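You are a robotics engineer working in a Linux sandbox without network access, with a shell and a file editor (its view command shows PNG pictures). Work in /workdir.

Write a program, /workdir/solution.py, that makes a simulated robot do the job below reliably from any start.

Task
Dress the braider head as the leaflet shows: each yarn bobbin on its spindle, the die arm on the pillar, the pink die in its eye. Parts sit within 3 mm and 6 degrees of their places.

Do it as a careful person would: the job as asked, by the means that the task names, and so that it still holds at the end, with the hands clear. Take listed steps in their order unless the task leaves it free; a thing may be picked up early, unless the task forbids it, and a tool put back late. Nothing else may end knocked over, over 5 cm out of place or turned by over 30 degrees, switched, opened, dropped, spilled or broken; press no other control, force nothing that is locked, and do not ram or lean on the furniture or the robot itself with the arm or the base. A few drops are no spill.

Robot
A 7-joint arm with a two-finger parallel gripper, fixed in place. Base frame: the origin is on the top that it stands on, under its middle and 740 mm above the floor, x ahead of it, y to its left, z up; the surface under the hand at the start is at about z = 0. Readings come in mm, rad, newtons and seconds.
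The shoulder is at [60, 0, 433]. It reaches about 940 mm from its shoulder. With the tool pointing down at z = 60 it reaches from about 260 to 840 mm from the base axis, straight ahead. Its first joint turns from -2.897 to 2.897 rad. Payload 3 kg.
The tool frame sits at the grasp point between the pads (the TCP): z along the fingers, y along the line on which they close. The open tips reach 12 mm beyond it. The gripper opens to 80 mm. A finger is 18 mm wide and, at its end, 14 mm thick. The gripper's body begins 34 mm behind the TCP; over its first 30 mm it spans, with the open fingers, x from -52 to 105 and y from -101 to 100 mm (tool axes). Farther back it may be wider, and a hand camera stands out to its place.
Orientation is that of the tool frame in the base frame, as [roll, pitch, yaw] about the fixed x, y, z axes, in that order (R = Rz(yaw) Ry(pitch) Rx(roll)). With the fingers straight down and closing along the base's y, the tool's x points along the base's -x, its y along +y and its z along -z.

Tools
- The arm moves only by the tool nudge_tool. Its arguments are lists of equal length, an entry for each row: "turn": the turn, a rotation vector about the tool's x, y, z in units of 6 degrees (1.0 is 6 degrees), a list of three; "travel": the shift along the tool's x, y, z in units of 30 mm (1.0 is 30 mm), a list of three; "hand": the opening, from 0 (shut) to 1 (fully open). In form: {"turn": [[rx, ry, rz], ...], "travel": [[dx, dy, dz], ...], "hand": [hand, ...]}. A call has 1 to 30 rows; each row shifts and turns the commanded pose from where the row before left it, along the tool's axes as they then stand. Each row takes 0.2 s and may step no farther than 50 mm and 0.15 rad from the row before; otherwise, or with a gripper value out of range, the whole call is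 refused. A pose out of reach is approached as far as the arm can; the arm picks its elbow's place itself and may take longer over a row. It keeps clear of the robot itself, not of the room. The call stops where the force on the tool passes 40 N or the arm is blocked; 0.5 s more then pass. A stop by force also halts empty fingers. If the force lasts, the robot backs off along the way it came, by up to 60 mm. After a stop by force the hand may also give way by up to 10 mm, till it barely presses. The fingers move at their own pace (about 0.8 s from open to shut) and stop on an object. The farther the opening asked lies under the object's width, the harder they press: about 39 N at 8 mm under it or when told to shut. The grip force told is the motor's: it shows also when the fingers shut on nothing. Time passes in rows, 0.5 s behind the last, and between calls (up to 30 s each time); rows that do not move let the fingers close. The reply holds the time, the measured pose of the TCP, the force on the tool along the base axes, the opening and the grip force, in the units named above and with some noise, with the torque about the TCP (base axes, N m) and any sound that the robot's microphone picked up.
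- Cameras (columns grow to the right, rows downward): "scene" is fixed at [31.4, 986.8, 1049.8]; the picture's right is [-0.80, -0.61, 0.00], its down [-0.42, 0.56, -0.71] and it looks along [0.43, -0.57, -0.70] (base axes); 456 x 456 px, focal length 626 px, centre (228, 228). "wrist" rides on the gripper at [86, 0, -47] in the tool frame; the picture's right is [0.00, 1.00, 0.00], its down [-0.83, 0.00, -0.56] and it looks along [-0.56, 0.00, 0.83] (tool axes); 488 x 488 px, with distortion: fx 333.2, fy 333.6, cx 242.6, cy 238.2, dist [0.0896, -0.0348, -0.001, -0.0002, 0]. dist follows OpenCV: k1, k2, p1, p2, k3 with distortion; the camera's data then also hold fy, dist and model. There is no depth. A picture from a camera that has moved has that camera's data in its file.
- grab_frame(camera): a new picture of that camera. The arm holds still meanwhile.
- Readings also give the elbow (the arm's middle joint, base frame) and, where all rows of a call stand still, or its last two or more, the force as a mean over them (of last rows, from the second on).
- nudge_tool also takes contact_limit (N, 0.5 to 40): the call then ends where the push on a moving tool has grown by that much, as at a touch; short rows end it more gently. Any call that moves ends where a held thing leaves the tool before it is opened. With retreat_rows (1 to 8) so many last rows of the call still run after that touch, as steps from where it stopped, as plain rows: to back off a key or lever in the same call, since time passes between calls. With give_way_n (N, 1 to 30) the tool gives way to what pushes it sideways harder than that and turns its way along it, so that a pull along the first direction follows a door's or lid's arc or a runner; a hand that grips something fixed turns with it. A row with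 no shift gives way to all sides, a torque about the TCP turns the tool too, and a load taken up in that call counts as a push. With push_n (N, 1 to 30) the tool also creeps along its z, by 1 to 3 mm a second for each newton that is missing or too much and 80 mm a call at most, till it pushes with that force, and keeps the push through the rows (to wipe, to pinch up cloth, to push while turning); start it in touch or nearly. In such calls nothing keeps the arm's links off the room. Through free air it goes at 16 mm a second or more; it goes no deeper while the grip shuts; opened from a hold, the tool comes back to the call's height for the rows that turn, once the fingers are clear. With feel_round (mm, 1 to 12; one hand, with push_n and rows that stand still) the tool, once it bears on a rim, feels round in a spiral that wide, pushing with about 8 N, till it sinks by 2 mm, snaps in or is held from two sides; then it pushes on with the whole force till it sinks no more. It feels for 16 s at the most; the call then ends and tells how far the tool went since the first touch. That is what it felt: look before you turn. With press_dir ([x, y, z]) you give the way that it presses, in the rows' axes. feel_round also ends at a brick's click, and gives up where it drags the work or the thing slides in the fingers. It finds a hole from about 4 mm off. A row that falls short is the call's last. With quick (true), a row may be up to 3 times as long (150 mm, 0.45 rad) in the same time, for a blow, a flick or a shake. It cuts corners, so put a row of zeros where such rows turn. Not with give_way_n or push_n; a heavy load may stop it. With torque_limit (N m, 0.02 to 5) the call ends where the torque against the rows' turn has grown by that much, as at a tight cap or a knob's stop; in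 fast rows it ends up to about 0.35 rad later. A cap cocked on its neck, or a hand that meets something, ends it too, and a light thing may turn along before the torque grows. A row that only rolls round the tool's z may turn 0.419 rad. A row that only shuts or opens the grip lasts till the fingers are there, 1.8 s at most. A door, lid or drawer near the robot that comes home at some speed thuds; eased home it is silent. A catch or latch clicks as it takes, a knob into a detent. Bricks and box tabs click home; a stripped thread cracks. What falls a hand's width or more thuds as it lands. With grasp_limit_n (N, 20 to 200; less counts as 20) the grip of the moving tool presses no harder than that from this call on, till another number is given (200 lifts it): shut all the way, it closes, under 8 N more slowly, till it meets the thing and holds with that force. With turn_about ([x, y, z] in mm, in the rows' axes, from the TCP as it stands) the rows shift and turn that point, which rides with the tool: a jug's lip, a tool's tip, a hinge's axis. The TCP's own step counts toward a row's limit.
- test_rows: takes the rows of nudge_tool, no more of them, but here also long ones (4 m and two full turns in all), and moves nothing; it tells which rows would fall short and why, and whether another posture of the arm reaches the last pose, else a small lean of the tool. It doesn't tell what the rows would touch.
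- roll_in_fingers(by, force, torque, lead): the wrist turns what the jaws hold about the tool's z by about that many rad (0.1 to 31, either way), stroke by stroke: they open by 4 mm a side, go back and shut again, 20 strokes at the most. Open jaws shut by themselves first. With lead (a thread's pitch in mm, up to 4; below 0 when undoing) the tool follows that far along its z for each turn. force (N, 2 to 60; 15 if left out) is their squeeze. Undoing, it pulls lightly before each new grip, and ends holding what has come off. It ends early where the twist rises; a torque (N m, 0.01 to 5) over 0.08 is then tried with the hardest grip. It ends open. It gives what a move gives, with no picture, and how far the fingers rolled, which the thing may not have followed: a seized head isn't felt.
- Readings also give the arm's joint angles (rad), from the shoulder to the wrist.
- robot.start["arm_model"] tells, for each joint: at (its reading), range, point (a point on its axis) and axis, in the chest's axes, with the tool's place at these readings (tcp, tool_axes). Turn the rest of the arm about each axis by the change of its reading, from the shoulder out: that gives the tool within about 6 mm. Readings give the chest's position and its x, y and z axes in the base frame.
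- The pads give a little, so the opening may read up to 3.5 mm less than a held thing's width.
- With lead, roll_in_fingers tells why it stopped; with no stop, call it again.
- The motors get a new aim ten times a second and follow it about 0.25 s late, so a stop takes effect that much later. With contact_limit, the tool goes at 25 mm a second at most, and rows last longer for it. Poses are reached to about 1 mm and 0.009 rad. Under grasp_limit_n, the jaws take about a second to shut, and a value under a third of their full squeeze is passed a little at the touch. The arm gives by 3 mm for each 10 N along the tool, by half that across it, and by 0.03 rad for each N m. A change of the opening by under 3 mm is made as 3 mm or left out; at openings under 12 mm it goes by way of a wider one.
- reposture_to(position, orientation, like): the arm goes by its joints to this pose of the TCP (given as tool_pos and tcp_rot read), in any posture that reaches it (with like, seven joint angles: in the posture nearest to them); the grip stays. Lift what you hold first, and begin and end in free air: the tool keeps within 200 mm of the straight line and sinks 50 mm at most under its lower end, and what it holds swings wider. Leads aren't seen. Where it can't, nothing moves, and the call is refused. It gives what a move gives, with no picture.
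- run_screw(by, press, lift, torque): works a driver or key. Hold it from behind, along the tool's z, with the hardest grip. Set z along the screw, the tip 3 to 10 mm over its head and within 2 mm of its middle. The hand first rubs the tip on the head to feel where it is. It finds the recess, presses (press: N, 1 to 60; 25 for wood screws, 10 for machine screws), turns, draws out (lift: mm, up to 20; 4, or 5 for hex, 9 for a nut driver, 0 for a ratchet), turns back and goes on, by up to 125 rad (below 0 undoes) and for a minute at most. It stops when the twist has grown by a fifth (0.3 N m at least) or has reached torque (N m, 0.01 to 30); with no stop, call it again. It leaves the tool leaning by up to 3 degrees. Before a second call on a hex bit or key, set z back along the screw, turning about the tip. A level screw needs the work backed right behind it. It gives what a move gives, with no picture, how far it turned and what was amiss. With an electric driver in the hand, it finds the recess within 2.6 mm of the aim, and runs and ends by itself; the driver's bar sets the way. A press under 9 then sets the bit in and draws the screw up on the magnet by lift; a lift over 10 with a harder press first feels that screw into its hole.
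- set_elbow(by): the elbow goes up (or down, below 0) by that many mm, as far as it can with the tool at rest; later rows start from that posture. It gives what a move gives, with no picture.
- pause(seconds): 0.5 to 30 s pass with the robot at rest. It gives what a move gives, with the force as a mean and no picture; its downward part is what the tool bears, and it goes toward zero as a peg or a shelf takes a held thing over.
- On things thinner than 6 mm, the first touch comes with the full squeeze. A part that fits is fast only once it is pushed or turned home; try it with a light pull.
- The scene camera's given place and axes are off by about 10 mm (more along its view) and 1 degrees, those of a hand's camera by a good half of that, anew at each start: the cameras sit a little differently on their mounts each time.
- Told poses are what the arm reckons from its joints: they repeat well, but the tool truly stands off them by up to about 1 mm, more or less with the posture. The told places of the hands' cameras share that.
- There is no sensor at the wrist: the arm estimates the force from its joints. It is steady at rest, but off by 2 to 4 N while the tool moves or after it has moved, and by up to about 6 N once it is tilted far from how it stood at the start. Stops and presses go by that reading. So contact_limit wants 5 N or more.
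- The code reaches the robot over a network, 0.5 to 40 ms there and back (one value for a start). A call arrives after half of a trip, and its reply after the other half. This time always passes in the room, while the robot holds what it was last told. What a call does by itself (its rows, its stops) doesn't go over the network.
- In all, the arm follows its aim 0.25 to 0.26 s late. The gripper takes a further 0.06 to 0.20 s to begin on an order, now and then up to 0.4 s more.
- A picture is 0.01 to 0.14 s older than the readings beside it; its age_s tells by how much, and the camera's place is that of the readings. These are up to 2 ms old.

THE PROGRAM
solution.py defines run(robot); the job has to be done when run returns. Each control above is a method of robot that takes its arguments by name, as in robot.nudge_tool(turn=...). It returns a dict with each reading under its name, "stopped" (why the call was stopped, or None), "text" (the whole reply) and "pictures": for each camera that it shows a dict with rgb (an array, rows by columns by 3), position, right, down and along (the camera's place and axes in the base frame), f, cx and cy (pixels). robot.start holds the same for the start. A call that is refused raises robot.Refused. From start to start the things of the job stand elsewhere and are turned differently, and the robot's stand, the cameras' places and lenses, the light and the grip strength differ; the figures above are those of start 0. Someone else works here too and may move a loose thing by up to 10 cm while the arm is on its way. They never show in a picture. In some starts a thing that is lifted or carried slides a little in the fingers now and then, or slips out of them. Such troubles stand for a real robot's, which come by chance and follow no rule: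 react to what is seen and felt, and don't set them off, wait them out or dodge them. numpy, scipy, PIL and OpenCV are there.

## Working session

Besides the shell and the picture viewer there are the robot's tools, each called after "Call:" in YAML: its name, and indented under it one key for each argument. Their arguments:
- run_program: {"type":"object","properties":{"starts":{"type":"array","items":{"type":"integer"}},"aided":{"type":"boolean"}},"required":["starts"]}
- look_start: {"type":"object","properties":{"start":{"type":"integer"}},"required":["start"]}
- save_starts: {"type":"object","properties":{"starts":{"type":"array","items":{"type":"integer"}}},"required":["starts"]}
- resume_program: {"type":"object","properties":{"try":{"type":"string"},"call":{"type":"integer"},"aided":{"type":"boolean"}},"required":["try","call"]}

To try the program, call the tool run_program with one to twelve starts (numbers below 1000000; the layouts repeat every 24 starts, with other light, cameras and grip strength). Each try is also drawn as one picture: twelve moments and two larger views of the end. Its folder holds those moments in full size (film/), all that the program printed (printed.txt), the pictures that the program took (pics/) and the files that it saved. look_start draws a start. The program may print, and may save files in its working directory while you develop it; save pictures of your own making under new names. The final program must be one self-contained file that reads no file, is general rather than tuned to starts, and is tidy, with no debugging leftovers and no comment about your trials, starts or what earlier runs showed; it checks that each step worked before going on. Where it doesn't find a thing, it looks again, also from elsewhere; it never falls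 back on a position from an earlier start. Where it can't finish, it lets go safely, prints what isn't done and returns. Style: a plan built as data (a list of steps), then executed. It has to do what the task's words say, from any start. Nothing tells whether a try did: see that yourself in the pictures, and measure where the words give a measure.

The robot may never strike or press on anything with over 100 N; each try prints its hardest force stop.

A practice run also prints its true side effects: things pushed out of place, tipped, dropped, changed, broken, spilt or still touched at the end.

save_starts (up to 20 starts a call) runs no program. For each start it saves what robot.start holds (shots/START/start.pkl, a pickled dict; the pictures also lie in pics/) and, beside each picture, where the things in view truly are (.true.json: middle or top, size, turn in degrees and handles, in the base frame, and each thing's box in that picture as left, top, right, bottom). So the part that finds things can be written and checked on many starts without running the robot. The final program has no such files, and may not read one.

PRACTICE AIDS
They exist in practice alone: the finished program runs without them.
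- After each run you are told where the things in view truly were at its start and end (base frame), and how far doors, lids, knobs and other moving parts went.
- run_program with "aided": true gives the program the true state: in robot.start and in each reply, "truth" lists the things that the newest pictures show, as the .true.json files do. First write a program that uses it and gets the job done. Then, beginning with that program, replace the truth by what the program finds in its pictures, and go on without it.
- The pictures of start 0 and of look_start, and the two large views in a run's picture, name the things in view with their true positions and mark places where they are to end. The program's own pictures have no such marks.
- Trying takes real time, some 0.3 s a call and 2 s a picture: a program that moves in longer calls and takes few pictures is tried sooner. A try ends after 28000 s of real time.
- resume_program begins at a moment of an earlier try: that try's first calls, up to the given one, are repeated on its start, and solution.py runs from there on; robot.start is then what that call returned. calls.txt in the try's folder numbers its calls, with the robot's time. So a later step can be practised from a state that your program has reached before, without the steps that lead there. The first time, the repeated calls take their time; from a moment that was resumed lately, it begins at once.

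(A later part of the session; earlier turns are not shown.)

```bash
cd /workdir; ls; ls dev src; wc -l src/*; ls tries 2>/dev/null | tail -20
```

```text
__pycache__
dev
pics
runs
shots
solution.py
src
start0
dev:
build.sh
cal2.pkl
calib.pkl
common.py
ev.sh
feas.py
fitgeo.py
fp.py
geo.py
harness.py
heads.pkl
holds.py
lib0.py
post.py
show.sh
x_drop.py
x_loop.py

src:
10_geometry.py
20_models.py
30_vision.py
40_robot.py
50_planning.py
60_job.py
  181 src/10_geometry.py
   92 src/20_models.py
  372 src/30_vision.py
  151 src/40_robot.py
  162 src/50_planning.py
  475 src/60_job.py
 1433 total
```

```bash
cd /workdir; cat src/10_geometry* src/20_models*
```

```text
"""Dress the braider head: eight yarn bobbins, the die arm and the die.

Lengths are in mm and angles in rad; a pose is a 4 x 4 matrix in the base frame.
PLAN lists the leaflet's steps, and run() carries them out.
"""
from collections import namedtuple
from contextlib import suppress
from itertools import permutations, product

import cv2
import numpy as np
from numpy.linalg import inv, norm
from scipy import ndimage
from scipy.spatial.transform import Rotation

# ---------------------------------------------------------------- the plan

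# A step puts a part at a place, once the places that it needs are filled.
Step = namedtuple("Step", "part place needs", defaults=[()])

# Spindles are counted clockwise from the pillar, seen from above.
PLAN = [
    Step("red bobbin", "spindle 2"),
    Step("red bobbin", "spindle 6"),
    Step("blue bobbin", "spindle 4"),
    Step("blue bobbin", "spindle 8"),
    Step("white bobbin", "spindle 1"),
    Step("white bobbin", "spindle 3"),
    Step("white bobbin", "spindle 5"),
    Step("white bobbin", "spindle 7"),
    Step("die arm", "pillar", needs=tuple(f"spindle {number}" for number in range(1, 9))),
    Step("die", "eye", needs=("pillar",)),
]


class Setback(Exception):
    """Something did not go as it should; the step may be tried again."""


# ---------------------------------------------------------------- geometry

UP = np.array([0.0, 0.0, 1.0])


def frame(position=(0, 0, 0), turn=(0, 0, 0)):
    """The pose with this position and rotation vector."""
    pose = np.eye(4)
    pose[:3, :3] = Rotation.from_rotvec(turn).as_matrix()
    pose[:3, 3] = position
    return pose


def turn_of(pose):
    return Rotation.from_matrix(pose[:3, :3]).as_rotvec()


def mapped(pose, points):
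    return np.asarray(points, float) @ pose[:3, :3].T + pose[:3, 3]


def shifted(pose, by):
    return frame(by) @ pose


def unit(vectors):
    return vectors / np.maximum(norm(vectors, axis=-1, keepdims=True), 1e-9)


def radial(angles):
    return np.stack([np.cos(angles), np.sin(angles), np.zeros_like(angles)], -1)


def bearing(vector):
    return np.arctan2(vector[..., 1], vector[..., 0])


def wrapped(angle, middle=0.0):
    return (angle - middle + np.pi) % (2 * np.pi) - np.pi + middle


def spaced(low, high, gap):
    return np.linspace(low, high, max(2, int(np.ceil(abs(high - low) / gap)) + 1))


def hand_pose(position, yaw, tilt=0.0):
    """Fingers down and camera looking toward yaw; tilt swings the fingers that way too."""
    return frame(position, yaw * UP) @ frame(turn=(0, np.pi - tilt, 0))


def yaw_of(hand):
    return bearing(hand[:3, 1]) - np.pi / 2


def tilt_of(hand):
    return np.arctan2(-hand[2, 0], -hand[2, 2])


def between(start, end, share):
    """The pose that share of the straight way from start to end."""
    pose = start @ frame(turn=share * turn_of(inv(start) @ end))
    pose[:3, 3] = (1 - share) * start[:3, 3] + share * end[:3, 3]
    return pose


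class Solid(namedtuple("Solid", "pose half round")):
    """A box, or a cylinder about its own z, with half its size along each axis."""

    def moved(self, pose):
        return self._replace(pose=pose @ self.pose)

    def rims(self, gap):
        """Points along its sharp edges, with the normals of the two faces that meet there."""
        found = []
        if self.round:
            out = radial(spaced(0, 2 * np.pi, min(gap / self.half[0], 0.4))[1:])
            for end in (UP, -UP):
                found.append(((out + end) * self.half, np.tile(end, (len(out), 1)), out))
        else:
            for axis, one, two in product(range(3), (1, -1), (1, -1)):
                along, first, second = np.roll(np.eye(3), axis, 1) * [[1], [one], [two]]
                share = spaced(-1, 1, gap / self.half[axis])[:, None]
                found.append(((share * along + first + second) * self.half,
                              np.tile(first, (len(share), 1)), np.tile(second, (len(share), 1))))
        points, first, second = map(np.vstack, zip(*found))
        return mapped(self.pose, points), first @ self.pose[:3, :3].T, second @ self.pose[:3, :3].T

    def skin(self, gap):
        """Points all over its surface."""
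        grid = np.array(list(product(*[spaced(-1, 1, gap / half) for half in self.half])))
        grid = grid[abs(grid).max(1) > 0.999]
        if self.round:
            grid[:, :2] = unit(grid[:, :2]) * abs(grid[:, :2]).max(1, keepdims=True)
        return mapped(self.pose, grid * self.half)

    def edges(self, eye, gap):
        """Its edges as seen from the eye: points, tangents and the way toward the darker side."""
        points, first, second = self.rims(gap)
        faces_first = ((eye - points) * first).sum(1) > 0
        faces_second = ((eye - points) * second).sum(1) > 0
        outline = faces_first != faces_second
        lit = (first - second)[:, 2:]
        crease = faces_first & faces_second & (abs(lit[:, 0]) > 0.5)
        outward = np.where(outline[:, None], first + second, (second - first) * np.sign(lit))
        keep = outline | crease
        found = [(points[keep], np.cross(first, second)[keep], outward[keep])]
        local = mapped(inv(self.pose), eye)
        if self.round and norm(local[:2]) > self.half[0]:
            along = spaced(-self.half[2], self.half[2], gap)[1:-1, None] * UP
            for side in (1, -1):
                out = radial(bearing(local) + side * np.arccos(self.half[0] / norm(local[:2])))
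                found.append((mapped(self.pose, out * self.half[0] + along),
                              np.tile(self.pose[:3, 2], (len(along), 1)),
                              np.tile(self.pose[:3, :3] @ out, (len(along), 1))))
        return [np.vstack(column) for column in zip(*found)]

    def hides(self, eye, points, margin=0.0):
        """Whether it lies between the eye and each of the points."""
        back = inv(self.pose)
        start = mapped(back, eye)
        ray = mapped(back, points) - start + 1e-9
        half = self.half + margin
        one, two = (-half - start) / ray, (half - start) / ray
        near, far = np.minimum(one, two).max(1), np.maximum(one, two).min(1)
        if self.round:
            a, b = (ray[:, :2] ** 2).sum(1), ray[:, :2] @ start[:2]
            root = np.sqrt(np.maximum(b * b - a * (start[:2] @ start[:2] - half[0] ** 2), 0))
            near, far = np.maximum(near, (-b - root) / a), np.minimum(far, (-b + root) / a)
        return (near < far) & (near < 1) & (far > 0)


def box(x, y, z):
    spans = np.array([sorted(x), sorted(y), sorted(z)], float)
    return Solid(frame(spans.mean(1)), (spans[:, 1] - spans[:, 0]) / 2, False)


def cylinder(radius, low, high, at=(0, 0)):
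    return Solid(frame((at[0], at[1], (low + high) / 2)), np.array([radius, radius, (high - low) / 2]), True)


def moved(solids, pose):
    return [solid.moved(pose) for solid in solids]


# ---------------------------------------------------------------- what things look like

# The head's frame: origin on the bench under its middle, x toward the pillar.
RING, PLATE_TOP, CARRIER_TOP, SPINDLE_TOP = 88.0, 36.5, 46.0, 124.0
PILLAR, COLLAR_TOP, PEG_TOP = 148.0, 136.0, 166.0
SPINDLE_ANGLES = -np.pi / 8 - np.arange(8) * np.pi / 4
SPINDLES = RING * radial(SPINDLE_ANGLES)
CARRIERS = [cylinder(19, PLATE_TOP, CARRIER_TOP, at) for at in SPINDLES]
HEAD = CARRIERS + [
    cylinder(120, 0, PLATE_TOP - 0.5),
    box((-16, 16), (-141, 141), (0, 13)),
    box((100, 176), (-38, 38), (0, 14)),
    cylinder(16, 0, COLLAR_TOP, (PILLAR, 0)),
    box((PILLAR - 7, PILLAR + 7), (-7, 7), (COLLAR_TOP, PEG_TOP)),
    *[cylinder(4, CARRIER_TOP, SPINDLE_TOP, at) for at in SPINDLES],
    *[cylinder(4.5, CARRIER_TOP, 93, at) for at in SPINDLES - 25 * radial(SPINDLE_ANGLES + 0.7)],
]

# The leaflet's frame: origin at the middle of its lower edge, x to its right, y behind it.
SHEET = frame(turn=(np.radians(62), 0, 0))
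LEAFLET = [box((-216, 216), (back - 14, 200), (0, 1.88 * back + 4)) for back in range(10, 141, 10)]

STAND = [box((-230, 148), (-135, 218), (0, 102)), cylinder(75, 0, 520, (50, 0))]

HAND = [
    box((-21, 21), (-102, 102), (-110, -33)),
    box((-53, -20), (-18, 18), (-82, -43)),
    box((75, 111), (-16, 16), (-80, -44)),
    box((20, 85), (-14, 14), (-100, -66)),
    cylinder(46, -200, -110),
    box((-25, 25), (-89, 0), (-151, -112)),
]


def fingers(opening):
    """Both fingers in the tool frame."""
    return [box((-10, 10), (side * opening / 2, side * (opening / 2 + thickness)), span)
            for side in (1, -1) for thickness, span in ((14.5, (-8, 12)), (21, (-20, -8)), (27, (-34, -20)))]


# A part's frame has its origin at the middle of its foot (for the arm: under the socket, x to the eye).
# A grip: where the TCP goes, the way the jaws close, the width between the pads, the height in the part
# that the fingertips must stay over, and whether it holds well enough to seat the part.
Grip = namedtuple("Grip", "point closing width floor seats")
ACROSS, ANYHOW = "any way across the part's z", "any way at all"

# A kind's rests are the turns from upright at which it stays put; its tint is a colour mix in which it stands out.
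Kind = namedtuple("Kind", "name solids holes grips rests tint")
UPRIGHT, LEANING, LYING, TIPPED, INVERTED = (0, 0, 0), (0, 1.27, 0), (0, np.pi / 2, 0), (0, 2.05, 0), (np.pi, 0, 0)

BOBBIN_TINTS = {"red bobbin": (1, -1, 0), "blue bobbin": (-1, 0, 1), "white bobbin": (0.33, 0.33, 0.33)}
KINDS = {name: Kind(
    name,
    solids=[cylinder(16.7, 2, 68), cylinder(18, 0.3, 3), cylinder(18, 67, 70)],
    holes=[cylinder(4.8, 0, 69)],
    grips=[Grip((0, 0, 56), ACROSS, 35, 0, True), Grip((0, 0, 35), (0, 0, 1), 70, 0, False)],
    rests=[UPRIGHT, LYING],
    tint=tint) for name, tint in BOBBIN_TINTS.items()}
KINDS["die arm"] = Kind(
    "die arm",
    solids=[box((-16, 16), (-16, 16), (0, 24)), box((15, 136), (-10, 10), (0, 12)), cylinder(17, 0, 12, (PILLAR, 0))],
    holes=[box((-7.6, 7.6), (-7.6, 7.6), (0, 24)), cylinder(8.4, 0, 12, (PILLAR, 0))],
    grips=[Grip((0, 0, 12), (0, 1, 0), 32, 0, True), Grip((0, 0, 27.5), (1, 0, 0), 32, 12, True),
           *[Grip((along, 0, 6), (0, 1, 0), 20, 0, False) for along in (35, 60, 85, 115)]],
    rests=[UPRIGHT, (np.pi / 2, 0, 0), (-np.pi / 2, 0, 0), (3.139, 0, -0.127)],
    tint=(0.4, 1, -1.4))
KINDS["die"] = Kind(
    "die",
    solids=[cylinder(12, 14, 28), cylinder(7.7, 0, 15)],
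    holes=[],
    grips=[Grip((0, 0, 24), ACROSS, 24, 14, True), Grip((0, 0, 32), ACROSS, 24, 18, True),
           Grip((0, 0, 0), ACROSS, 15, 0, False), Grip((0, 0, 16), ANYHOW, 31, 0, False)],
    rests=[UPRIGHT, LEANING, LYING, INVERTED],
    tint=(0.9, -2, 1.1))


class Part:
    """A loose thing of the job, and where it is believed to be."""

    def __init__(self, kind, pose):
        self.kind, self.pose = kind, pose
        self.place = None

    @property
    def solids(self):
        return moved(self.kind.solids, self.pose)

    @property
    def middle(self):
        return np.mean([solid.pose[:3, 3] for solid in self.solids], 0)
```

```bash
cd /workdir; cat src/30_vision* src/40_robot*
```

```text
# ---------------------------------------------------------------- pictures

class View:
    """One picture, with the poses of the camera and (for the wrist camera) of the tool."""

    def __init__(self, picture, camera, tool=None, opening=80.0, grey=(128, 128, 128)):
        self.raw = np.asarray(picture["rgb"], np.float32)
        self.focal = np.array([picture["f"], picture.get("fy", picture["f"])])
        self.centre = np.array([picture["cx"], picture["cy"]])
        self.lens = picture.get("dist", np.zeros(5))
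        self.camera, self.tool = camera, tool
        self.fingers = [] if tool is None else moved(fingers(opening), tool)
        self.rgb = self.raw / np.float32(grey)

    @property
    def eye(self):
        return self.camera[:3, 3]

    def project(self, points, camera=None):
        """Pixels of points; those behind the camera or far aside land outside the picture."""
        local = mapped(inv(self.camera if camera is None else camera), points)
        x, y = np.moveaxis(np.clip(local[..., :2] / np.maximum(local[..., 2:], 1e-3), -0.95, 0.95), -1, 0)
        k1, k2, p1, p2, k3 = self.lens
        r2 = x * x + y * y
        gain = 1 + r2 * (k1 + r2 * (k2 + r2 * k3))
        bent = np.stack([x * gain + 2 * p1 * x * y + p2 * (r2 + 2 * x * x),
                         y * gain + 2 * p2 * x * y + p1 * (r2 + 2 * y * y)], -1)
        return bent * self.focal + self.centre

    def tinted(self, tint):
        return self.rgb @ np.float32(tint)

    def sample(self, image, points):
        """The image's values at a 2-D array of points; NaN outside it."""
        return read_pixels(image, self.project(points))

    def shows(self, points, solids=(), border=4):
        """Which points lie in the picture, hidden by neither the fingers nor the solids."""
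        pixels = self.project(points)
        shown = ((pixels > border) & (pixels < np.array(self.raw.shape[1::-1]) - 1 - border)).all(1)
        for finger in self.fingers:
            shown &= ~finger.hides(self.eye, points, 1.0)
        for solid in solids:
            shown &= ~solid.hides(self.eye, points, -0.2)
        return shown


def camera_pose(picture):
    axes = np.column_stack([picture["right"], picture["down"], picture["along"]])
    return frame(picture["position"], Rotation.from_matrix(axes).as_rotvec())


def read_pixels(image, pixels):
    pixels = pixels.astype(np.float32)
    return cv2.remap(image, pixels[..., 0], pixels[..., 1], cv2.INTER_LINEAR, borderValue=(np.nan,) * 3)


def level_grid(middle, reach, cell, height):
    """A square of points at one height, indexed by [x, y]."""
    steps = np.arange(-reach, reach + cell / 2, cell)
    x, y = np.meshgrid(middle[0] + steps, middle[1] + steps, indexing="ij")
    return np.stack([x, y, np.full_like(x, height)], -1)


Trace = namedtuple("Trace", "pixels normals strength")


def trace(view, image, points, tangents, outward, reach, pattern="fall"):
    """Search up to reach pixels across model edges for a fall, any step or a dark line in the image."""
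    pixels = view.project(points)
    normals = unit((view.project(points + 0.3 * tangents) - pixels)[:, ::-1] * [1, -1])
    normals *= np.sign(((view.project(points + 0.3 * outward) - pixels) * normals).sum(1))[:, None]
    offsets = np.arange(-reach - 7, reach + 7.1, 0.5)
    profiles = read_pixels(image, pixels[:, None] + offsets[:, None] * normals[:, None])
    if pattern == "line":
        response = 16 * ndimage.gaussian_filter1d(profiles, 4, order=2, truncate=3.5)
    else:
        response = -4 * ndimage.gaussian_filter1d(profiles, 1.6, order=1)
    response = np.nan_to_num(abs(response) if pattern == "step" else response)[:, 14:-14]
    peak = response.argmax(1)
    inner = np.clip(peak, 1, response.shape[1] - 2)
    before, at, after = (response[np.arange(len(peak)), inner + side] for side in (-1, 0, 1))
    offset = 0.5 * (inner + np.clip((before - after) / np.minimum(2 * (before - 2 * at + after), -1e-9), -1, 1))
    return Trace(pixels + (offset - reach)[:, None] * normals, normals, np.where(peak == inner, at, 0))


def adjust(misses, values, spread, tolerance):
    """Robust least squares on misses(values) in pixels; spread tells how far from zero each value may be."""
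    for _ in range(3):
        miss = misses(values)
        slopes = np.column_stack([(misses(values + step) - miss) * 100 for step in np.diag(spread / 100)])
        weighted = slopes.T / (1 + (miss / tolerance) ** 2) / (1 + tolerance) ** 2
        values = values - spread * np.linalg.solve(weighted @ slopes + np.eye(len(values)),
                                                   weighted @ miss + values / spread)
    return values


# ---------------------------------------------------------------- finding the head

def spot_head(view, middle, reach):
    """The best match for a ring of eight dark carriers on a pale plate: its pose and a score."""
    cell = 2.5
    grid = level_grid(middle, reach + RING, cell, CARRIER_TOP)
    shade = view.sample(np.log(view.raw.mean(2) + 8), grid)
    shade = cv2.GaussianBlur(shade, (0, 0), 6.5 / cell)

    def beside(radius, angle):
        return np.roll(shade, -np.round(radius * radial(angle)[:2] / cell).astype(int), (0, 1))

    plate = np.median([beside(36, angle) for angle in SPINDLE_ANGLES], 0)
    yaws = np.radians(np.arange(0, 45, 3.0))
    scores = np.array([
        sum(np.nan_to_num(np.clip(np.minimum(plate, beside(RING, angle + np.pi / 8) + 0.2)
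                                  - beside(RING, angle), -0.3, 0.9)) for angle in yaw + SPINDLE_ANGLES)
        for yaw in yaws]) + 3 * np.nan_to_num(np.clip(plate - shade, -0.3, 0.9))
    best, i, j = np.unravel_index(scores.argmax(), scores.shape)
    return frame(grid[i, j] * [1, 1, 0], yaws[best] * UP), scores.max()


def track_marks():
    """Points, tangents and normals on the open stretches of the plate's two wavy tracks."""
    angles = (np.arange(8)[:, None] * np.pi / 4 + np.radians(np.linspace(-9, 9, 7))).ravel()
    points, ahead = (np.vstack([(RING + side * 22 * np.cos(4 * at))[:, None] * radial(at) for side in (1, -1)])
                     for at in (angles, angles + 1e-3))
    tangents = unit(ahead - points)
    return points + PLATE_TOP * UP, tangents, np.cross(tangents, UP)


def carrier_marks(eye):
    """Points, tangents and inward normals on the far rims of the carriers."""
    out = np.tile(radial(np.arange(24) * np.pi / 12), (8, 1))
    points = np.repeat(SPINDLES, 24, 0) + 19 * out + CARRIER_TOP * UP
    far = (unit(points - eye) * out).sum(1) > 0.02
    return points[far], np.cross(out, UP)[far], -out[far]


def fit_head(views, head, mount, head_spread, mount_spread, reaches, others=()):
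    """Fit the head's pose and the camera's mount to wrist views; also gives the share of marks that agree."""
    spread = np.r_[head_spread, mount_spread]
    values = np.zeros(len(spread))

    def poses(values):
        return head @ frame(values[:3], values[3] * UP), mount @ frame(values[4:7], values[7:])

    def misses(values):
        pose, camera = poses(values)
        return np.concatenate([((view.project(mapped(pose, marks), view.tool @ camera) - pixels) * normals).sum(1)
                               for view, marks, pixels, normals in found])

    for reach in reaches:
        pose, camera = poses(values)
        found, sought = [], 0
        for view in views:
            view.camera = view.tool @ camera
            for (marks, tangents, normals), pattern, least in (
                    (track_marks(), "line", 0.03), (carrier_marks(mapped(inv(pose), view.eye)), "fall", 0.08)):
                shown = view.shows(mapped(pose, marks), moved(HEAD[8:], pose) + list(others))
                if shown.any():
                    hit = trace(view, view.rgb.mean(2), mapped(pose, marks[shown]), tangents[shown] @ pose[:3, :3].T,
                                normals[shown] @ pose[:3, :3].T, reach, pattern)
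                    good = hit.strength > least
                    found.append((view, marks[shown][good], hit.pixels[good], hit.normals[good]))
                    sought += shown.sum()
        if sum(len(entry[1]) for entry in found) < 20:
            return head, mount, 0.0
        values = adjust(misses, values, spread, max(0.4, reach / 5))
    return (*poses(values), (abs(misses(values)) < 1).sum() / sought)


def plate_colour(views, head):
    ring = mapped(head, 35 * radial(spaced(0, 2 * np.pi, 0.1)) + PLATE_TOP * UP)
    return np.nanmedian(np.concatenate([view.sample(view.raw, ring[None])[0] for view in views]), 0)


def face_pillar(views, head):
    """Turn the head's frame by eighths till its x axis runs over the pillar's green foot."""
    foot = np.array(list(product(range(134, 171, 4), (-30, -26, -22, 22, 26, 30), [10])))
    turned = [head @ frame(turn=eighth * np.pi / 4 * UP) for eighth in range(8)]
    points = np.array([mapped(pose, foot) for pose in turned])
    colours = [view.sample(view.rgb, points) for view in views]
    green = np.mean([(rgb[..., 1] > 1.2 * rgb[..., 0]) & (rgb[..., 2] > rgb[..., 0]) for rgb in colours], (0, 2))
    return turned[green.argmax()], green.max() - np.sort(green)[-2]


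# ---------------------------------------------------------------- finding the leaflet

def spot_leaflet(views, head, side):
    """The pose, on that side of the head, at which a sheet shows four by two framed drawings; and a score."""
    panels = np.array(list(product((-151, -49, 51, 149), (54, 184), [0])), float)
    drawn = np.array(list(product((-14, 0, 14), (-14, 0, 14), [0])))
    bare = np.array([(-46, -36, 0), (46, -36, 0), (-47, 38, 0), (47, 38, 0), (10, 80, 0), (10, -52, 0)])
    marks = mapped(SHEET, panels[:, None] + np.vstack([drawn, bare]))
    shades = [np.log(cv2.GaussianBlur(view.raw.mean(2), (0, 0), 2.5) + 8) for view in views]

    def best_of(xs, ys, yaws):
        places = mapped(head, np.array(list(product(xs, ys, [0]))))
        scores = np.zeros((len(yaws), len(places)))
        for row, yaw in enumerate(yaws):
            points = places[:, None] + mapped(frame(turn=(bearing(head[:3, 0]) + yaw) * UP), marks.reshape(-1, 3))
            for view, shade in zip(views, shades):
                seen = view.sample(shade, points).reshape(len(places), *marks.shape[:2])
                paper = np.sort(seen[..., len(drawn):], -1)[..., :3].mean(-1)
                scores[row] += np.nan_to_num(np.clip(paper - seen[..., :len(drawn)].mean(-1), -0.3, 0.45)).sum(1)
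        row, column = np.unravel_index(scores.argmax(), scores.shape)
        return (*mapped(inv(head), places[column])[:2], yaws[row], scores.max() / len(views))

    x, y, yaw, _ = best_of(range(60, 400, 10), side * np.arange(0, 460, 10), np.radians(np.arange(-130, -49, 4)))
    x, y, yaw, score = best_of(x + np.arange(-15, 16, 3), y + np.arange(-15, 16, 3),
                               yaw + np.radians(np.arange(-5, 6)))
    return head @ frame((x, y, 0), yaw * UP), score


# ---------------------------------------------------------------- finding the parts

# How far a part may be from where it is expected: its shifts and its turns.
ON_BENCH = (5, 5, 0.3, 0.004, 0.004, 0.15)
ON_SEAT = (0.7, 0.7, 3, 0.02, 0.02, 0.03)
PERCHED = (2, 2, 3, 0.1, 0.1, 0.1)


def part_marks(kind, pose, view, others):
    """The edges of a part that a view should show: points, tangents and the way toward the darker side."""
    solids = moved(kind.solids, pose)
    gap = np.clip(norm(view.eye - pose[:3, 3]) / 70, 2, 4)
    found = [solid.edges(view.eye, gap) for solid in solids]
    for hole in moved(kind.holes, pose):
        points, first, second = hole.rims(gap)
        along = [normal @ hole.pose[:3, 2] for normal in (first, second)]
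        end = (along[0] + along[1])[:, None] * hole.pose[:3, 2]
        mouth = (unit(view.eye - points) * end).sum(1) > 0.45
        found.append((points[mouth], np.cross(first, second)[mouth], (end - first - second)[mouth]))
    points, tangents, outward = map(np.vstack, zip(*found))
    shown = view.shows(points, solids + list(others))
    return points[shown], tangents[shown], outward[shown]


def fit_part(kind, pose, views, others, spread, reaches=(10, 5, 3, 2), pivot=None, pattern="fall"):
    """Fit a part's pose to its edges; also gives the share of them that agree.

    The spread is that of its shift along, and its turn about, the axes of the pivot.
    """
    pivot = frame(Part(kind, pose).middle) if pivot is None else pivot
    spread, values = np.array(spread, float), np.zeros(6)
    images = [view.tinted(kind.tint) for view in views]

    def posed(values):
        return pivot @ frame(values[:3], values[3:]) @ inv(pivot) @ pose

    def misses(values):
        now = posed(values)
        return np.concatenate([((view.project(mapped(now, marks)) - pixels) * normals).sum(1)
                               for view, marks, pixels, normals in found])

    for reach in reaches:
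        now = posed(values)
        found, sought = [], 0
        for view, image in zip(views, images):
            points, tangents, outward = part_marks(kind, now, view, others)
            if len(points):
                hit = trace(view, image, points, tangents, outward, reach, pattern)
                good = hit.strength > 0.045
                found.append((view, mapped(inv(now), points[good]), hit.pixels[good], hit.normals[good]))
                sought += len(points)
        if sum(len(entry[1]) for entry in found) < 10:
            return pose, 0.0
        values = adjust(misses, values, spread, max(0.5, reach / 4))
    slack = max(1.3, 200 / norm(views[-1].eye - pivot[:3, 3]))
    return posed(values), (abs(misses(values)) < slack).sum() / sought


def colour_masks(rgb):
    """Where an image has the colour of each kind of part."""
    r, g, b = np.moveaxis(np.nan_to_num(rgb) + 0.02, -1, 0)
    hue = (b - g) / np.maximum(r - g, 0.01)
    return {"red bobbin": (r > 1.7 * g) & (abs(hue) < 0.16),
            "blue bobbin": (b > 1.35 * g) & (b > 1.5 * r),
            "white bobbin": (g > 1.05) & (r < 1.18 * g) & (abs(b / g - 1) < 0.18),
            "die arm": (r > 1.25 * g) & (g > 1.3 * b),
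            "die": (r > 1.25 * g) & (hue > 0.12) & (hue < 0.6) & (r > 0.45)}


def local_mean(image, window):
    return cv2.filter2D(image.astype(np.float32), -1, np.float32(window / window.sum()))


def peaks(score, least, apart):
    """Indices of the local maxima above least, best first."""
    score, found = score.copy(), []
    while score.max() > least and len(found) < 8:
        i, j = np.unravel_index(score.argmax(), score.shape)
        found.append((i, j))
        score[max(i - apart, 0):i + apart, max(j - apart, 0):j + apart] = 0
    return found


def blobs(mask, grid, least, most):
    """The points of each patch of the mask whose area lies between least and most."""
    labels, _ = ndimage.label(ndimage.binary_closing(mask, iterations=2))
    areas = np.bincount(labels.ravel())[1:] * (grid[1, 0, 0] - grid[0, 0, 0]) ** 2
    return [grid[labels == label + 1] for label in np.flatnonzero((areas > least) & (areas < most))]


def resting(kind, turn, middle, yaw):
    """The pose of a part on the bench: turned from upright, then by yaw, and centred on middle."""
    pose = frame(turn=yaw * UP) @ frame(turn=turn)
    points = np.vstack([solid.rims(4)[0] for solid in moved(kind.solids, pose)])
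    flat = mapped(frame(turn=-yaw * UP), points)
    centre = mapped(frame(turn=yaw * UP), (flat.min(0) + flat.max(0)) / 2)
    return shifted(pose, (middle[0] - centre[0], middle[1] - centre[1], -points[:, 2].min()))


def die_stances(middle):
    die = KINDS["die"]
    return [resting(die, turn, middle, yaw) for turn in die.rests for yaw in (SPINDLE_ANGLES if turn[1] else [0])]


def best_fit(kind, poses, view, others, reaches=(10, 5, 3, 2)):
    """The best fit on the bench from any of the poses; in a close call the first one's stance wins."""
    fits = [fit_part(kind, pose, [view], others, ON_BENCH, reaches) for pose in poses]
    return max(fits, key=lambda fit: fit[1] + 0.08 * same_stance(fit[0], poses[0]))


def fit_held(kind, hold, view, reaches):
    """Fit a part between the pads: its pose in the tool frame and the quality. The stubby die shows no tilt."""
    spread = (3, 0.5, 3, 0.01, 0.005 if kind.name == "die" else 0.08, 0.015)
    pose, quality = fit_part(kind, view.tool @ hold, [view], [], spread, reaches, view.tool, "step")
    return inv(view.tool) @ pose, quality


def same_stance(one, other):
    return abs(one[2, 2] - other[2, 2]) < 0.1


def spot_parts(view, middle, reach=330):
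    """What may be parts, round middle: for each, its kind and the poses that it may have."""
    cell = 1.5
    x, y = np.mgrid[-24:25, -24:25] * cell
    distance = np.hypot(x, y)
    guesses = []

    grid = level_grid(middle, reach, cell, 70)
    rgb = view.sample(view.rgb, grid)
    shade, masks = np.nan_to_num(rgb.sum(2)), colour_masks(rgb)
    flange = (distance > 8) & (distance < 15)
    bore = 1 - local_mean(shade, distance < 3.5) / (local_mean(shade, flange) + 0.05)
    for name in BOBBIN_TINTS:
        for at in peaks(bore * (local_mean(masks[name], flange) > 0.8), 0.25, 16):
            guesses.append((KINDS[name], [frame(grid[at] * [1, 1, 0])]))

    grid = level_grid(middle, reach, cell, 18)
    masks = colour_masks(view.sample(view.rgb, grid))
    for points in blobs(masks["die arm"], grid, 1500, 7000):
        yaw = bearing(np.linalg.eigh(np.cov(points[:, :2].T))[1][:, 1])
        flat = mapped(frame(turn=-yaw * UP), points)
        centre = mapped(frame(turn=yaw * UP), (flat.min(0) + flat.max(0)) / 2)
        arm = KINDS["die arm"]
        if 170 < np.ptp(flat[:, 0]) < 205:
            guesses.append((arm, [resting(arm, turn, centre, yaw + end) for turn in arm.rests for end in (0, np.pi)]))
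    for points in blobs(masks["die"], grid, 250, 1400):
        guesses.append((KINDS["die"], die_stances(points.mean(0))))

    yaws = np.arange(12) * np.pi / 12
    bodies = [(abs(x * np.cos(yaw) + y * np.sin(yaw)) < 33) & (abs(y * np.cos(yaw) - x * np.sin(yaw)) < 14)
              for yaw in yaws]
    for name in BOBBIN_TINTS:
        filled = np.array([local_mean(masks[name], body) for body in bodies])
        for i, j in peaks(ndimage.gaussian_filter(filled.max(0), 2), 0.6, 20):
            yaw = yaws[filled[:, i, j].argmax()]
            guesses.append((KINDS[name], [resting(KINDS[name], LYING, grid[i, j], yaw)]))
    return guesses


# ---------------------------------------------------------------- the robot

class Kinematics:
    """The arm's joints, for choosing poses and postures that it can take."""

    def __init__(self, start):
        model = start["arm_model"]
        chest = frame(start["chest position"], Rotation.from_matrix(np.transpose(start["chest axes"])).as_rotvec())
        self.at, self.limits = np.array(model["at"]), np.array(model["range"]).T
        self.points = mapped(chest, model["point"])
        self.axes = unit(np.array(model["axis"]) @ chest[:3, :3].T)
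        self.tool = chest @ frame(model["tcp"], Rotation.from_matrix(np.transpose(model["tool_axes"])).as_rotvec())

    def azimuth(self, poses):
        return bearing(poses[..., :3, 3] - self.points[0])

    def twist(self, poses):
        """Roughly the last joint's angle at these poses."""
        return wrapped(self.azimuth(poses) - bearing(poses[..., :3, 1]) + np.pi / 2, self.limits[:, 6].mean())

    def forward(self, angles):
        """Tool poses, and a point and the axis of each joint, for rows of joint angles."""
        chain = np.tile(np.eye(4), (len(angles), 1, 1))
        points, axes = [], []
        for point, axis, change in zip(self.points, self.axes, (angles - self.at).T):
            points.append(chain[:, :3, :3] @ point + chain[:, :3, 3])
            axes.append(chain[:, :3, :3] @ axis)
            link = np.tile(np.eye(4), (len(angles), 1, 1))
            link[:, :3, :3] = Rotation.from_rotvec(change[:, None] * axis).as_matrix()
            link[:, :3, 3] = point - link[:, :3, :3] @ point
            chain = chain @ link
        return chain @ self.tool, np.stack(points, 1), np.stack(axes, 1)

    def solve(self, poses):
        """Joint angles with the elbow straight up, the joints' places, and a strain (infinite out of reach)."""
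        poses = np.array(poses)
        angles = np.tile([0, 0.4, 0, 1.8, 0, 1.0, 0], (len(poses), 1))
        angles[:, 0], angles[:, 6] = self.azimuth(poses), self.twist(poses)
        free = [0, 1, 3, 4, 5, 6]
        for _ in range(30):
            tools, points, axes = self.forward(angles)
            turn = Rotation.from_matrix(poses[:, :3, :3] @ tools[:, :3, :3].transpose(0, 2, 1)).as_rotvec()
            miss = np.hstack([(poses - tools)[:, :3, 3] / 300, turn])
            slopes = np.concatenate([np.cross(axes, tools[:, None, :3, 3] - points) / 300, axes], 2)[:, free]
            step = np.linalg.solve(slopes @ slopes.transpose(0, 2, 1) + 2e-3 * np.eye(6), slopes @ miss[..., None])
            angles[:, free] += step[..., 0] / np.maximum(1, abs(step).max(1) / 0.4)
            angles = np.clip(angles, self.limits[0] + 0.06, self.limits[1] - 0.06)
        to_limit = np.minimum(angles - self.limits[0], self.limits[1] - angles)
        excess = np.column_stack([0.45 - to_limit, abs(angles[:, 4]) - 0.6, 0.7 - angles[:, 3], -0.6 - angles[:, 1],
                                  0.25 - angles[:, 5]])
        strain = np.maximum(excess, 0) @ ([4] * 7 + [1, 3, 3, 3])
        return angles, points, np.where(norm(miss, axis=1) < 3e-3, strain, np.inf)


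class Arm:
    """Moves the tool through poses in the base frame, and keeps track of what it was told."""

    def __init__(self, robot):
        self.robot, self.reading = robot, robot.start
        self.aim, self.readings_since_reset = self.pose, 1
        self.jaws = 1.0

    @property
    def pose(self):
        return frame(self.reading["tool_pos"], Rotation.from_euler("xyz", self.reading["tcp_rot"]).as_rotvec())

    @property
    def opening(self):
        return self.reading["opening"]

    def take(self, reading, aim):
        """Note a move's reply; true unless the move was stopped or fell short."""
        self.reading, self.aim = reading, aim
        if reading["stopped"] or "out of reach" in reading["text"]:
            self.reset()
            return False
        return True

    def reset(self):
        self.aim, self.readings_since_reset = self.pose, 1

    def settle(self):
        """Let the tool come to its aim; true if it does. The aim is averaged toward the poses that are read."""
        for _ in range(3):
            miss = inv(self.aim) @ self.pose
            if norm(miss[:3, 3]) < 2.5 and norm(turn_of(miss)) < 0.025:
                self.readings_since_reset = min(self.readings_since_reset + 1, 5)
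                self.aim = between(self.aim, self.pose, 1 / self.readings_since_reset)
                return True
            self.reading = self.robot.nudge_tool(**self.rows([self.aim] * 4))
        self.reset()
        return norm(miss[:3, 3]) < 6 and norm(turn_of(miss)) < 0.05

    def rows(self, poses):
        steps = [inv(before) @ after for before, after in zip([self.aim] + poses, poses)]
        return {"turn": [(turn_of(step) / np.radians(6)).tolist() for step in steps],
                "travel": [(step[:3, 3] / 30).tolist() for step in steps],
                "hand": [self.jaws] * len(steps)}

    def reaches(self, path):
        """Whether the arm can follow the path from its present posture."""
        picked = [path[i] for i in np.unique(np.linspace(0, len(path) - 1, 30).round().astype(int))]
        try:
            return "would fall short" not in self.robot.test_rows(**self.rows(picked))["text"]
        except self.robot.Refused:
            return False

    def follow(self, path, speed=200, **options):
        """Go through the poses, easing in and out, at up to speed mm/s; false if stopped or short."""
        path = [self.aim] + list(path)
        lengths = [max(norm((after - before)[:3, 3]), 330 * norm(turn_of(inv(before) @ after)), 1e-6)
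                   for before, after in zip(path, path[1:])]
        marks = np.r_[0, np.cumsum(lengths)]
        pace = np.minimum(np.arange(1, 2 + marks[-1] / (0.2 * speed)) / 2, 1)
        pace = np.r_[pace, 0.5]
        at = np.interp(np.cumsum(pace) / pace.sum() * marks[-1], marks, np.arange(len(path)))
        legs = np.minimum(at.astype(int), len(path) - 2)
        poses = [between(path[leg], path[leg + 1], share) for leg, share in zip(legs, at - legs)] + [path[-1]]
        for batch in np.array_split(np.arange(len(poses)), -(-len(poses) // 30)):
            batch = [poses[i] for i in batch]
            if not self.take(self.robot.nudge_tool(**self.rows(batch), **options), batch[-1]):
                return False
        return self.settle()

    def go(self, path, speed=200, **options):
        if not self.follow(path, speed, **options):
            raise Setback(self.reading["stopped"] or "the arm fell short of its aim")

    def swing(self, pose, angles):
        """Go by the joints to a pose in free air, in the posture nearest to the angles."""
        try:
            reading = self.robot.reposture_to(
                position=pose[:3, 3].tolist(), like=angles.tolist(),
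                orientation=Rotation.from_matrix(pose[:3, :3]).as_euler("xyz").tolist())
        except self.robot.Refused:
            return False
        self.readings_since_reset = 1
        return self.take(reading, pose) and self.follow([pose])

    def set_jaws(self, opening):
        self.jaws = float(np.clip(opening / 80, 0, 1))
        self.reading = self.robot.nudge_tool(**self.rows([self.aim]))
        self.reading = self.robot.nudge_tool(**self.rows([self.aim] * 2))

    def feel_in(self, radius, force):
        """Press straight down and feel round for the hole."""
        self.reading = self.robot.nudge_tool(**self.rows([self.aim] * 3), push_n=force, feel_round=radius,
                                             press_dir=(-UP @ self.aim[:3, :3]).tolist())
        self.reset()
```

```bash
cd /workdir; cat src/50_planning*
```

```text
# ---------------------------------------------------------------- planning

HAND_SKIN = np.vstack([solid.skin(7) for solid in HAND])
LIMB_SKIN = 62 * unit(np.array(list(product((-1, 0, 1), (-1, 0, 1), (-1, 0)))))
YAWS = np.arange(24) * np.pi / 12
TILTS = np.radians(np.arange(-48, 49, 8))
PLAY = 11.0  # between each open finger and the part

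# A grasp: the part's pose (a bobbin may be taken by either end), the tool's pose and the grip.
Grasp = namedtuple("Grasp", "stance tool grip")
Move = namedtuple("Move", "cost grasp goal")


def hand_skin(*openings):
    return np.vstack([HAND_SKIN] + [finger.skin(5) for opening in openings for finger in fingers(opening)])


def spread_over(poses, points):
    poses = np.array(poses)
    return points @ poses[:, :3, :3].transpose(0, 2, 1) + poses[:, None, :3, 3]


class Relief:
    """How high things stand over each spot of the bench, widened by several margins."""

    CELL, CORNER, SHAPE, MARGINS = 2.0, np.array([-450.0, -1100.0]), (820, 1100), (4, 8, 12, 20)

    def __init__(self, solids):
        heights = np.zeros(self.SHAPE, np.float32)
        for points in sorted((solid.rims(8)[0] for solid in solids), key=lambda points: points[:, 2].max()):
            outline = cv2.convexHull(np.int32(16 * (points[:, 1::-1] - self.CORNER[::-1]) / self.CELL))
            cv2.fillConvexPoly(heights, outline, float(points[:, 2].max()), shift=4)
        self.levels = [cv2.dilate(heights, cv2.getStructuringElement(cv2.MORPH_ELLIPSE, (margin + 1,) * 2))
                       for margin in self.MARGINS]

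    def under(self, points, level=-1):
        cells = np.rint((points[..., :2] - self.CORNER) / self.CELL).astype(int)
        return self.levels[level][np.clip(cells[..., 0], 0, self.SHAPE[0] - 1),
                                  np.clip(cells[..., 1], 0, self.SHAPE[1] - 1)]

    def crowding(self, points):
        """For each set of points, a cost of how near they come to things; infinite if too near."""
        cleared = sum((points[..., 2] > self.under(points, level) + 1).all(-1) for level in range(len(self.levels)))
        return np.array([np.inf, 2.0, 0.8, 0.3, 0.0])[cleared]


def open_width(grip):
    return min(grip.width + 2 * PLAY, 80)


def lowest_tcp(tilt):
    """How high the TCP must be over a surface for the fingertips to clear it."""
    return 12 * np.cos(tilt) + 10 * abs(np.sin(tilt)) + 2.2


def grasps(part):
    """All ways to take a part with the jaws closing level."""
    stances, found = [part.pose], []
    if part.kind.name in BOBBIN_TINTS and part.pose[2, 2] < 0.97:
        stances.append(part.pose @ frame(70 * UP, INVERTED))
    for stance, grip in product(stances, part.kind.grips):
        if grip.closing == ANYHOW or (grip.closing == ACROSS and abs(stance[2, 2]) > 0.97):
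            yaws = YAWS
        else:
            closing = unit(np.cross(stance[:3, 2], UP)) if grip.closing == ACROSS else stance[:3, :3] @ grip.closing
            yaws = bearing(closing) + np.array([-np.pi, np.pi]) / 2 if abs(closing[2]) < 0.15 else []
        point = mapped(stance, grip.point)
        floor = stance[2, 3] + grip.floor if stance[2, 2] > 0.97 else 0
        found += [Grasp(stance, hand_pose((*point[:2], max(point[2], floor + lowest_tcp(tilt))), yaw, tilt), grip)
                  for yaw, tilt in product(yaws, TILTS)]
    return found


def slant(poses):
    return np.arccos(np.clip(-np.array(poses)[..., 2, 2], -1, 1))


class Planner:
    """Chooses grasps and routes that the arm can reach and that keep clear of the solids."""

    def __init__(self, kinematics, solids, head):
        self.kinematics, self.relief, self.head = kinematics, Relief(solids), head

    def costs(self, poses, skin):
        """How awkward each tool pose is; infinite where it can't be taken."""
        poses = np.array(poses)
        _, joints, costs = self.kinematics.solve(poses)
        for i in np.flatnonzero(np.isfinite(costs)):
            elbow, wrist, flange = joints[i, 3], joints[i, 5], joints[i, 6]
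            limbs = np.vstack([np.linspace(wrist, (elbow + wrist) / 2, 5), np.linspace(wrist, flange, 3)])
            costs[i] += self.relief.crowding(np.vstack([mapped(poses[i], skin), *(limbs[:, None] + LIMB_SKIN)]))
        return costs

    def moves(self, part, goals, seating):
        """Grasps with which the part can be taken and also set at one of the goals, best first."""
        found = []
        for grip in part.kind.grips if goals else []:
            options = [grasp for grasp in grasps(part) if grasp.grip is grip]
            if not options or (seating and not grip.seats):
                continue
            skin, tools = hand_skin(grip.width, open_width(grip)), [grasp.tool for grasp in options]
            pick_costs = self.costs(tools, skin) + 2 * slant(tools) + grip.floor / 12 + 3 * (not grip.seats)
            known = {}
            for i in np.flatnonzero(np.isfinite(pick_costs)):
                hold = inv(tools[i]) @ options[i].stance
                alike = tuple(np.round(hold[:3, 2 if grip.closing == ACROSS else 0:], 1).ravel() + 0.0)
                if alike not in known:
                    releases = np.array(goals) @ inv(hold)
                    known[alike] = releases, self.costs(releases, skin) + 2 * slant(releases)
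                releases, place_costs = known[alike]
                twists = self.kinematics.twist(releases) - self.kinematics.twist(tools[i])
                costs = pick_costs[i] + place_costs + 0.25 * abs(twists)
                found += [Move(costs[j], options[i], releases[j] @ hold)
                          for j in np.argsort(costs)[:2] if np.isfinite(costs[j])]
        return sorted(found, key=lambda move: move.cost)

    def parking(self, part, turn, shun=None):
        """Poses for the part, turned thus from upright, on near, free and handy spots away from shun."""
        spots = mapped(self.head, list(product(range(-120, 121, 30), range(-390, 391, 30), [0])))
        reach = norm(spots[:, :2] - self.kinematics.points[0, :2], axis=1)
        room = 100 if part.kind.name == "die arm" else 55
        around = np.vstack([radius * radial(YAWS) for radius in np.linspace(0, room, 5)])
        free = spots[(self.relief.under(spots[:, None] + around) == 0).all(1) & (reach > 330) & (reach < 720)]
        if shun is not None:
            free = free[norm(free - shun, axis=1) > room + 120]
        handy = norm(free - part.middle, axis=1) + abs(norm(free, axis=1) - 550)
        return [resting(part.kind, turn, spot, yaw) for spot in free[np.argsort(handy)[:24:6]] for yaw in YAWS[::2]]

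    def way_round(self, start, end):
        """Corners of a short way that keeps off the robot's foot and off the head, where a fall does most harm."""
        ring = mapped(self.head, 160 * radial(np.radians(np.arange(30, 331, 15))))
        ways = [np.array([start, end])] + [
            np.vstack([start, ring[np.linspace(i, j, abs(j - i) + 1).round().astype(int)], end])
            for i, j in product(range(len(ring)), repeat=2)]

        def cost(way):
            spots = np.linspace(way[:-1], way[1:], 16)
            risk = 1 + 4 * (norm(spots[..., :2] - self.head[:2, 3], axis=-1) < 145)
            risk = risk + 6 * (self.relief.under(spots) > SPINDLE_TOP + 5)
            risk = risk + 0.25 * np.maximum(340 - norm(spots[..., :2] - self.kinematics.points[0, :2], axis=-1), 0)
            return risk.mean(0) @ norm(np.diff(way[:, :2], axis=0), axis=1)

        return min(ways, key=cost)

    def route(self, start, end, skin, floor=0.0, way=None):
        """Tool poses from start to end: up, across no higher than things (and the floor) ask, and down."""
        way = np.array([start[:3, 3], end[:3, 3]]) if way is None else way
        marks = np.r_[0, np.cumsum(norm(np.diff(way[:, :2], axis=0), axis=1) + 1e-6)]
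        twists = self.kinematics.twist(np.array([start, end]))
        shares = np.linspace(0, 1, 4 + int(marks[-1] / 12 + abs(twists[1] - twists[0]) / 0.1))
        spots = np.column_stack([np.interp(shares * marks[-1], marks, way[:, axis]) for axis in (0, 1)])
        yaws = np.unwrap(bearing(spots - self.kinematics.points[0, :2])) - np.interp(shares, (0, 1), twists)
        leans = [frame(turn=-yaw_of(pose) * UP) @ frame(turn=turn_of(pose)) for pose in (start, end)]
        poses = [frame((*spot, 0), yaw * UP) @ between(*leans, share) for spot, yaw, share in zip(spots, yaws, shares)]
        points = spread_over(poses, skin)
        needed = (np.maximum(self.relief.under(points), floor) + 12 - points[..., 2]).max(1)
        needed = ndimage.maximum_filter1d(needed, 3)
        heights = np.minimum(np.maximum.accumulate(needed), np.maximum.accumulate(needed[::-1])[::-1])
        heights = np.maximum(heights, np.linspace(start[2, 3], min(start[2, 3], end[2, 3]), len(poses)))
        return [shifted(pose, height * UP) for pose, height in zip(poses, heights)] + [end]
```

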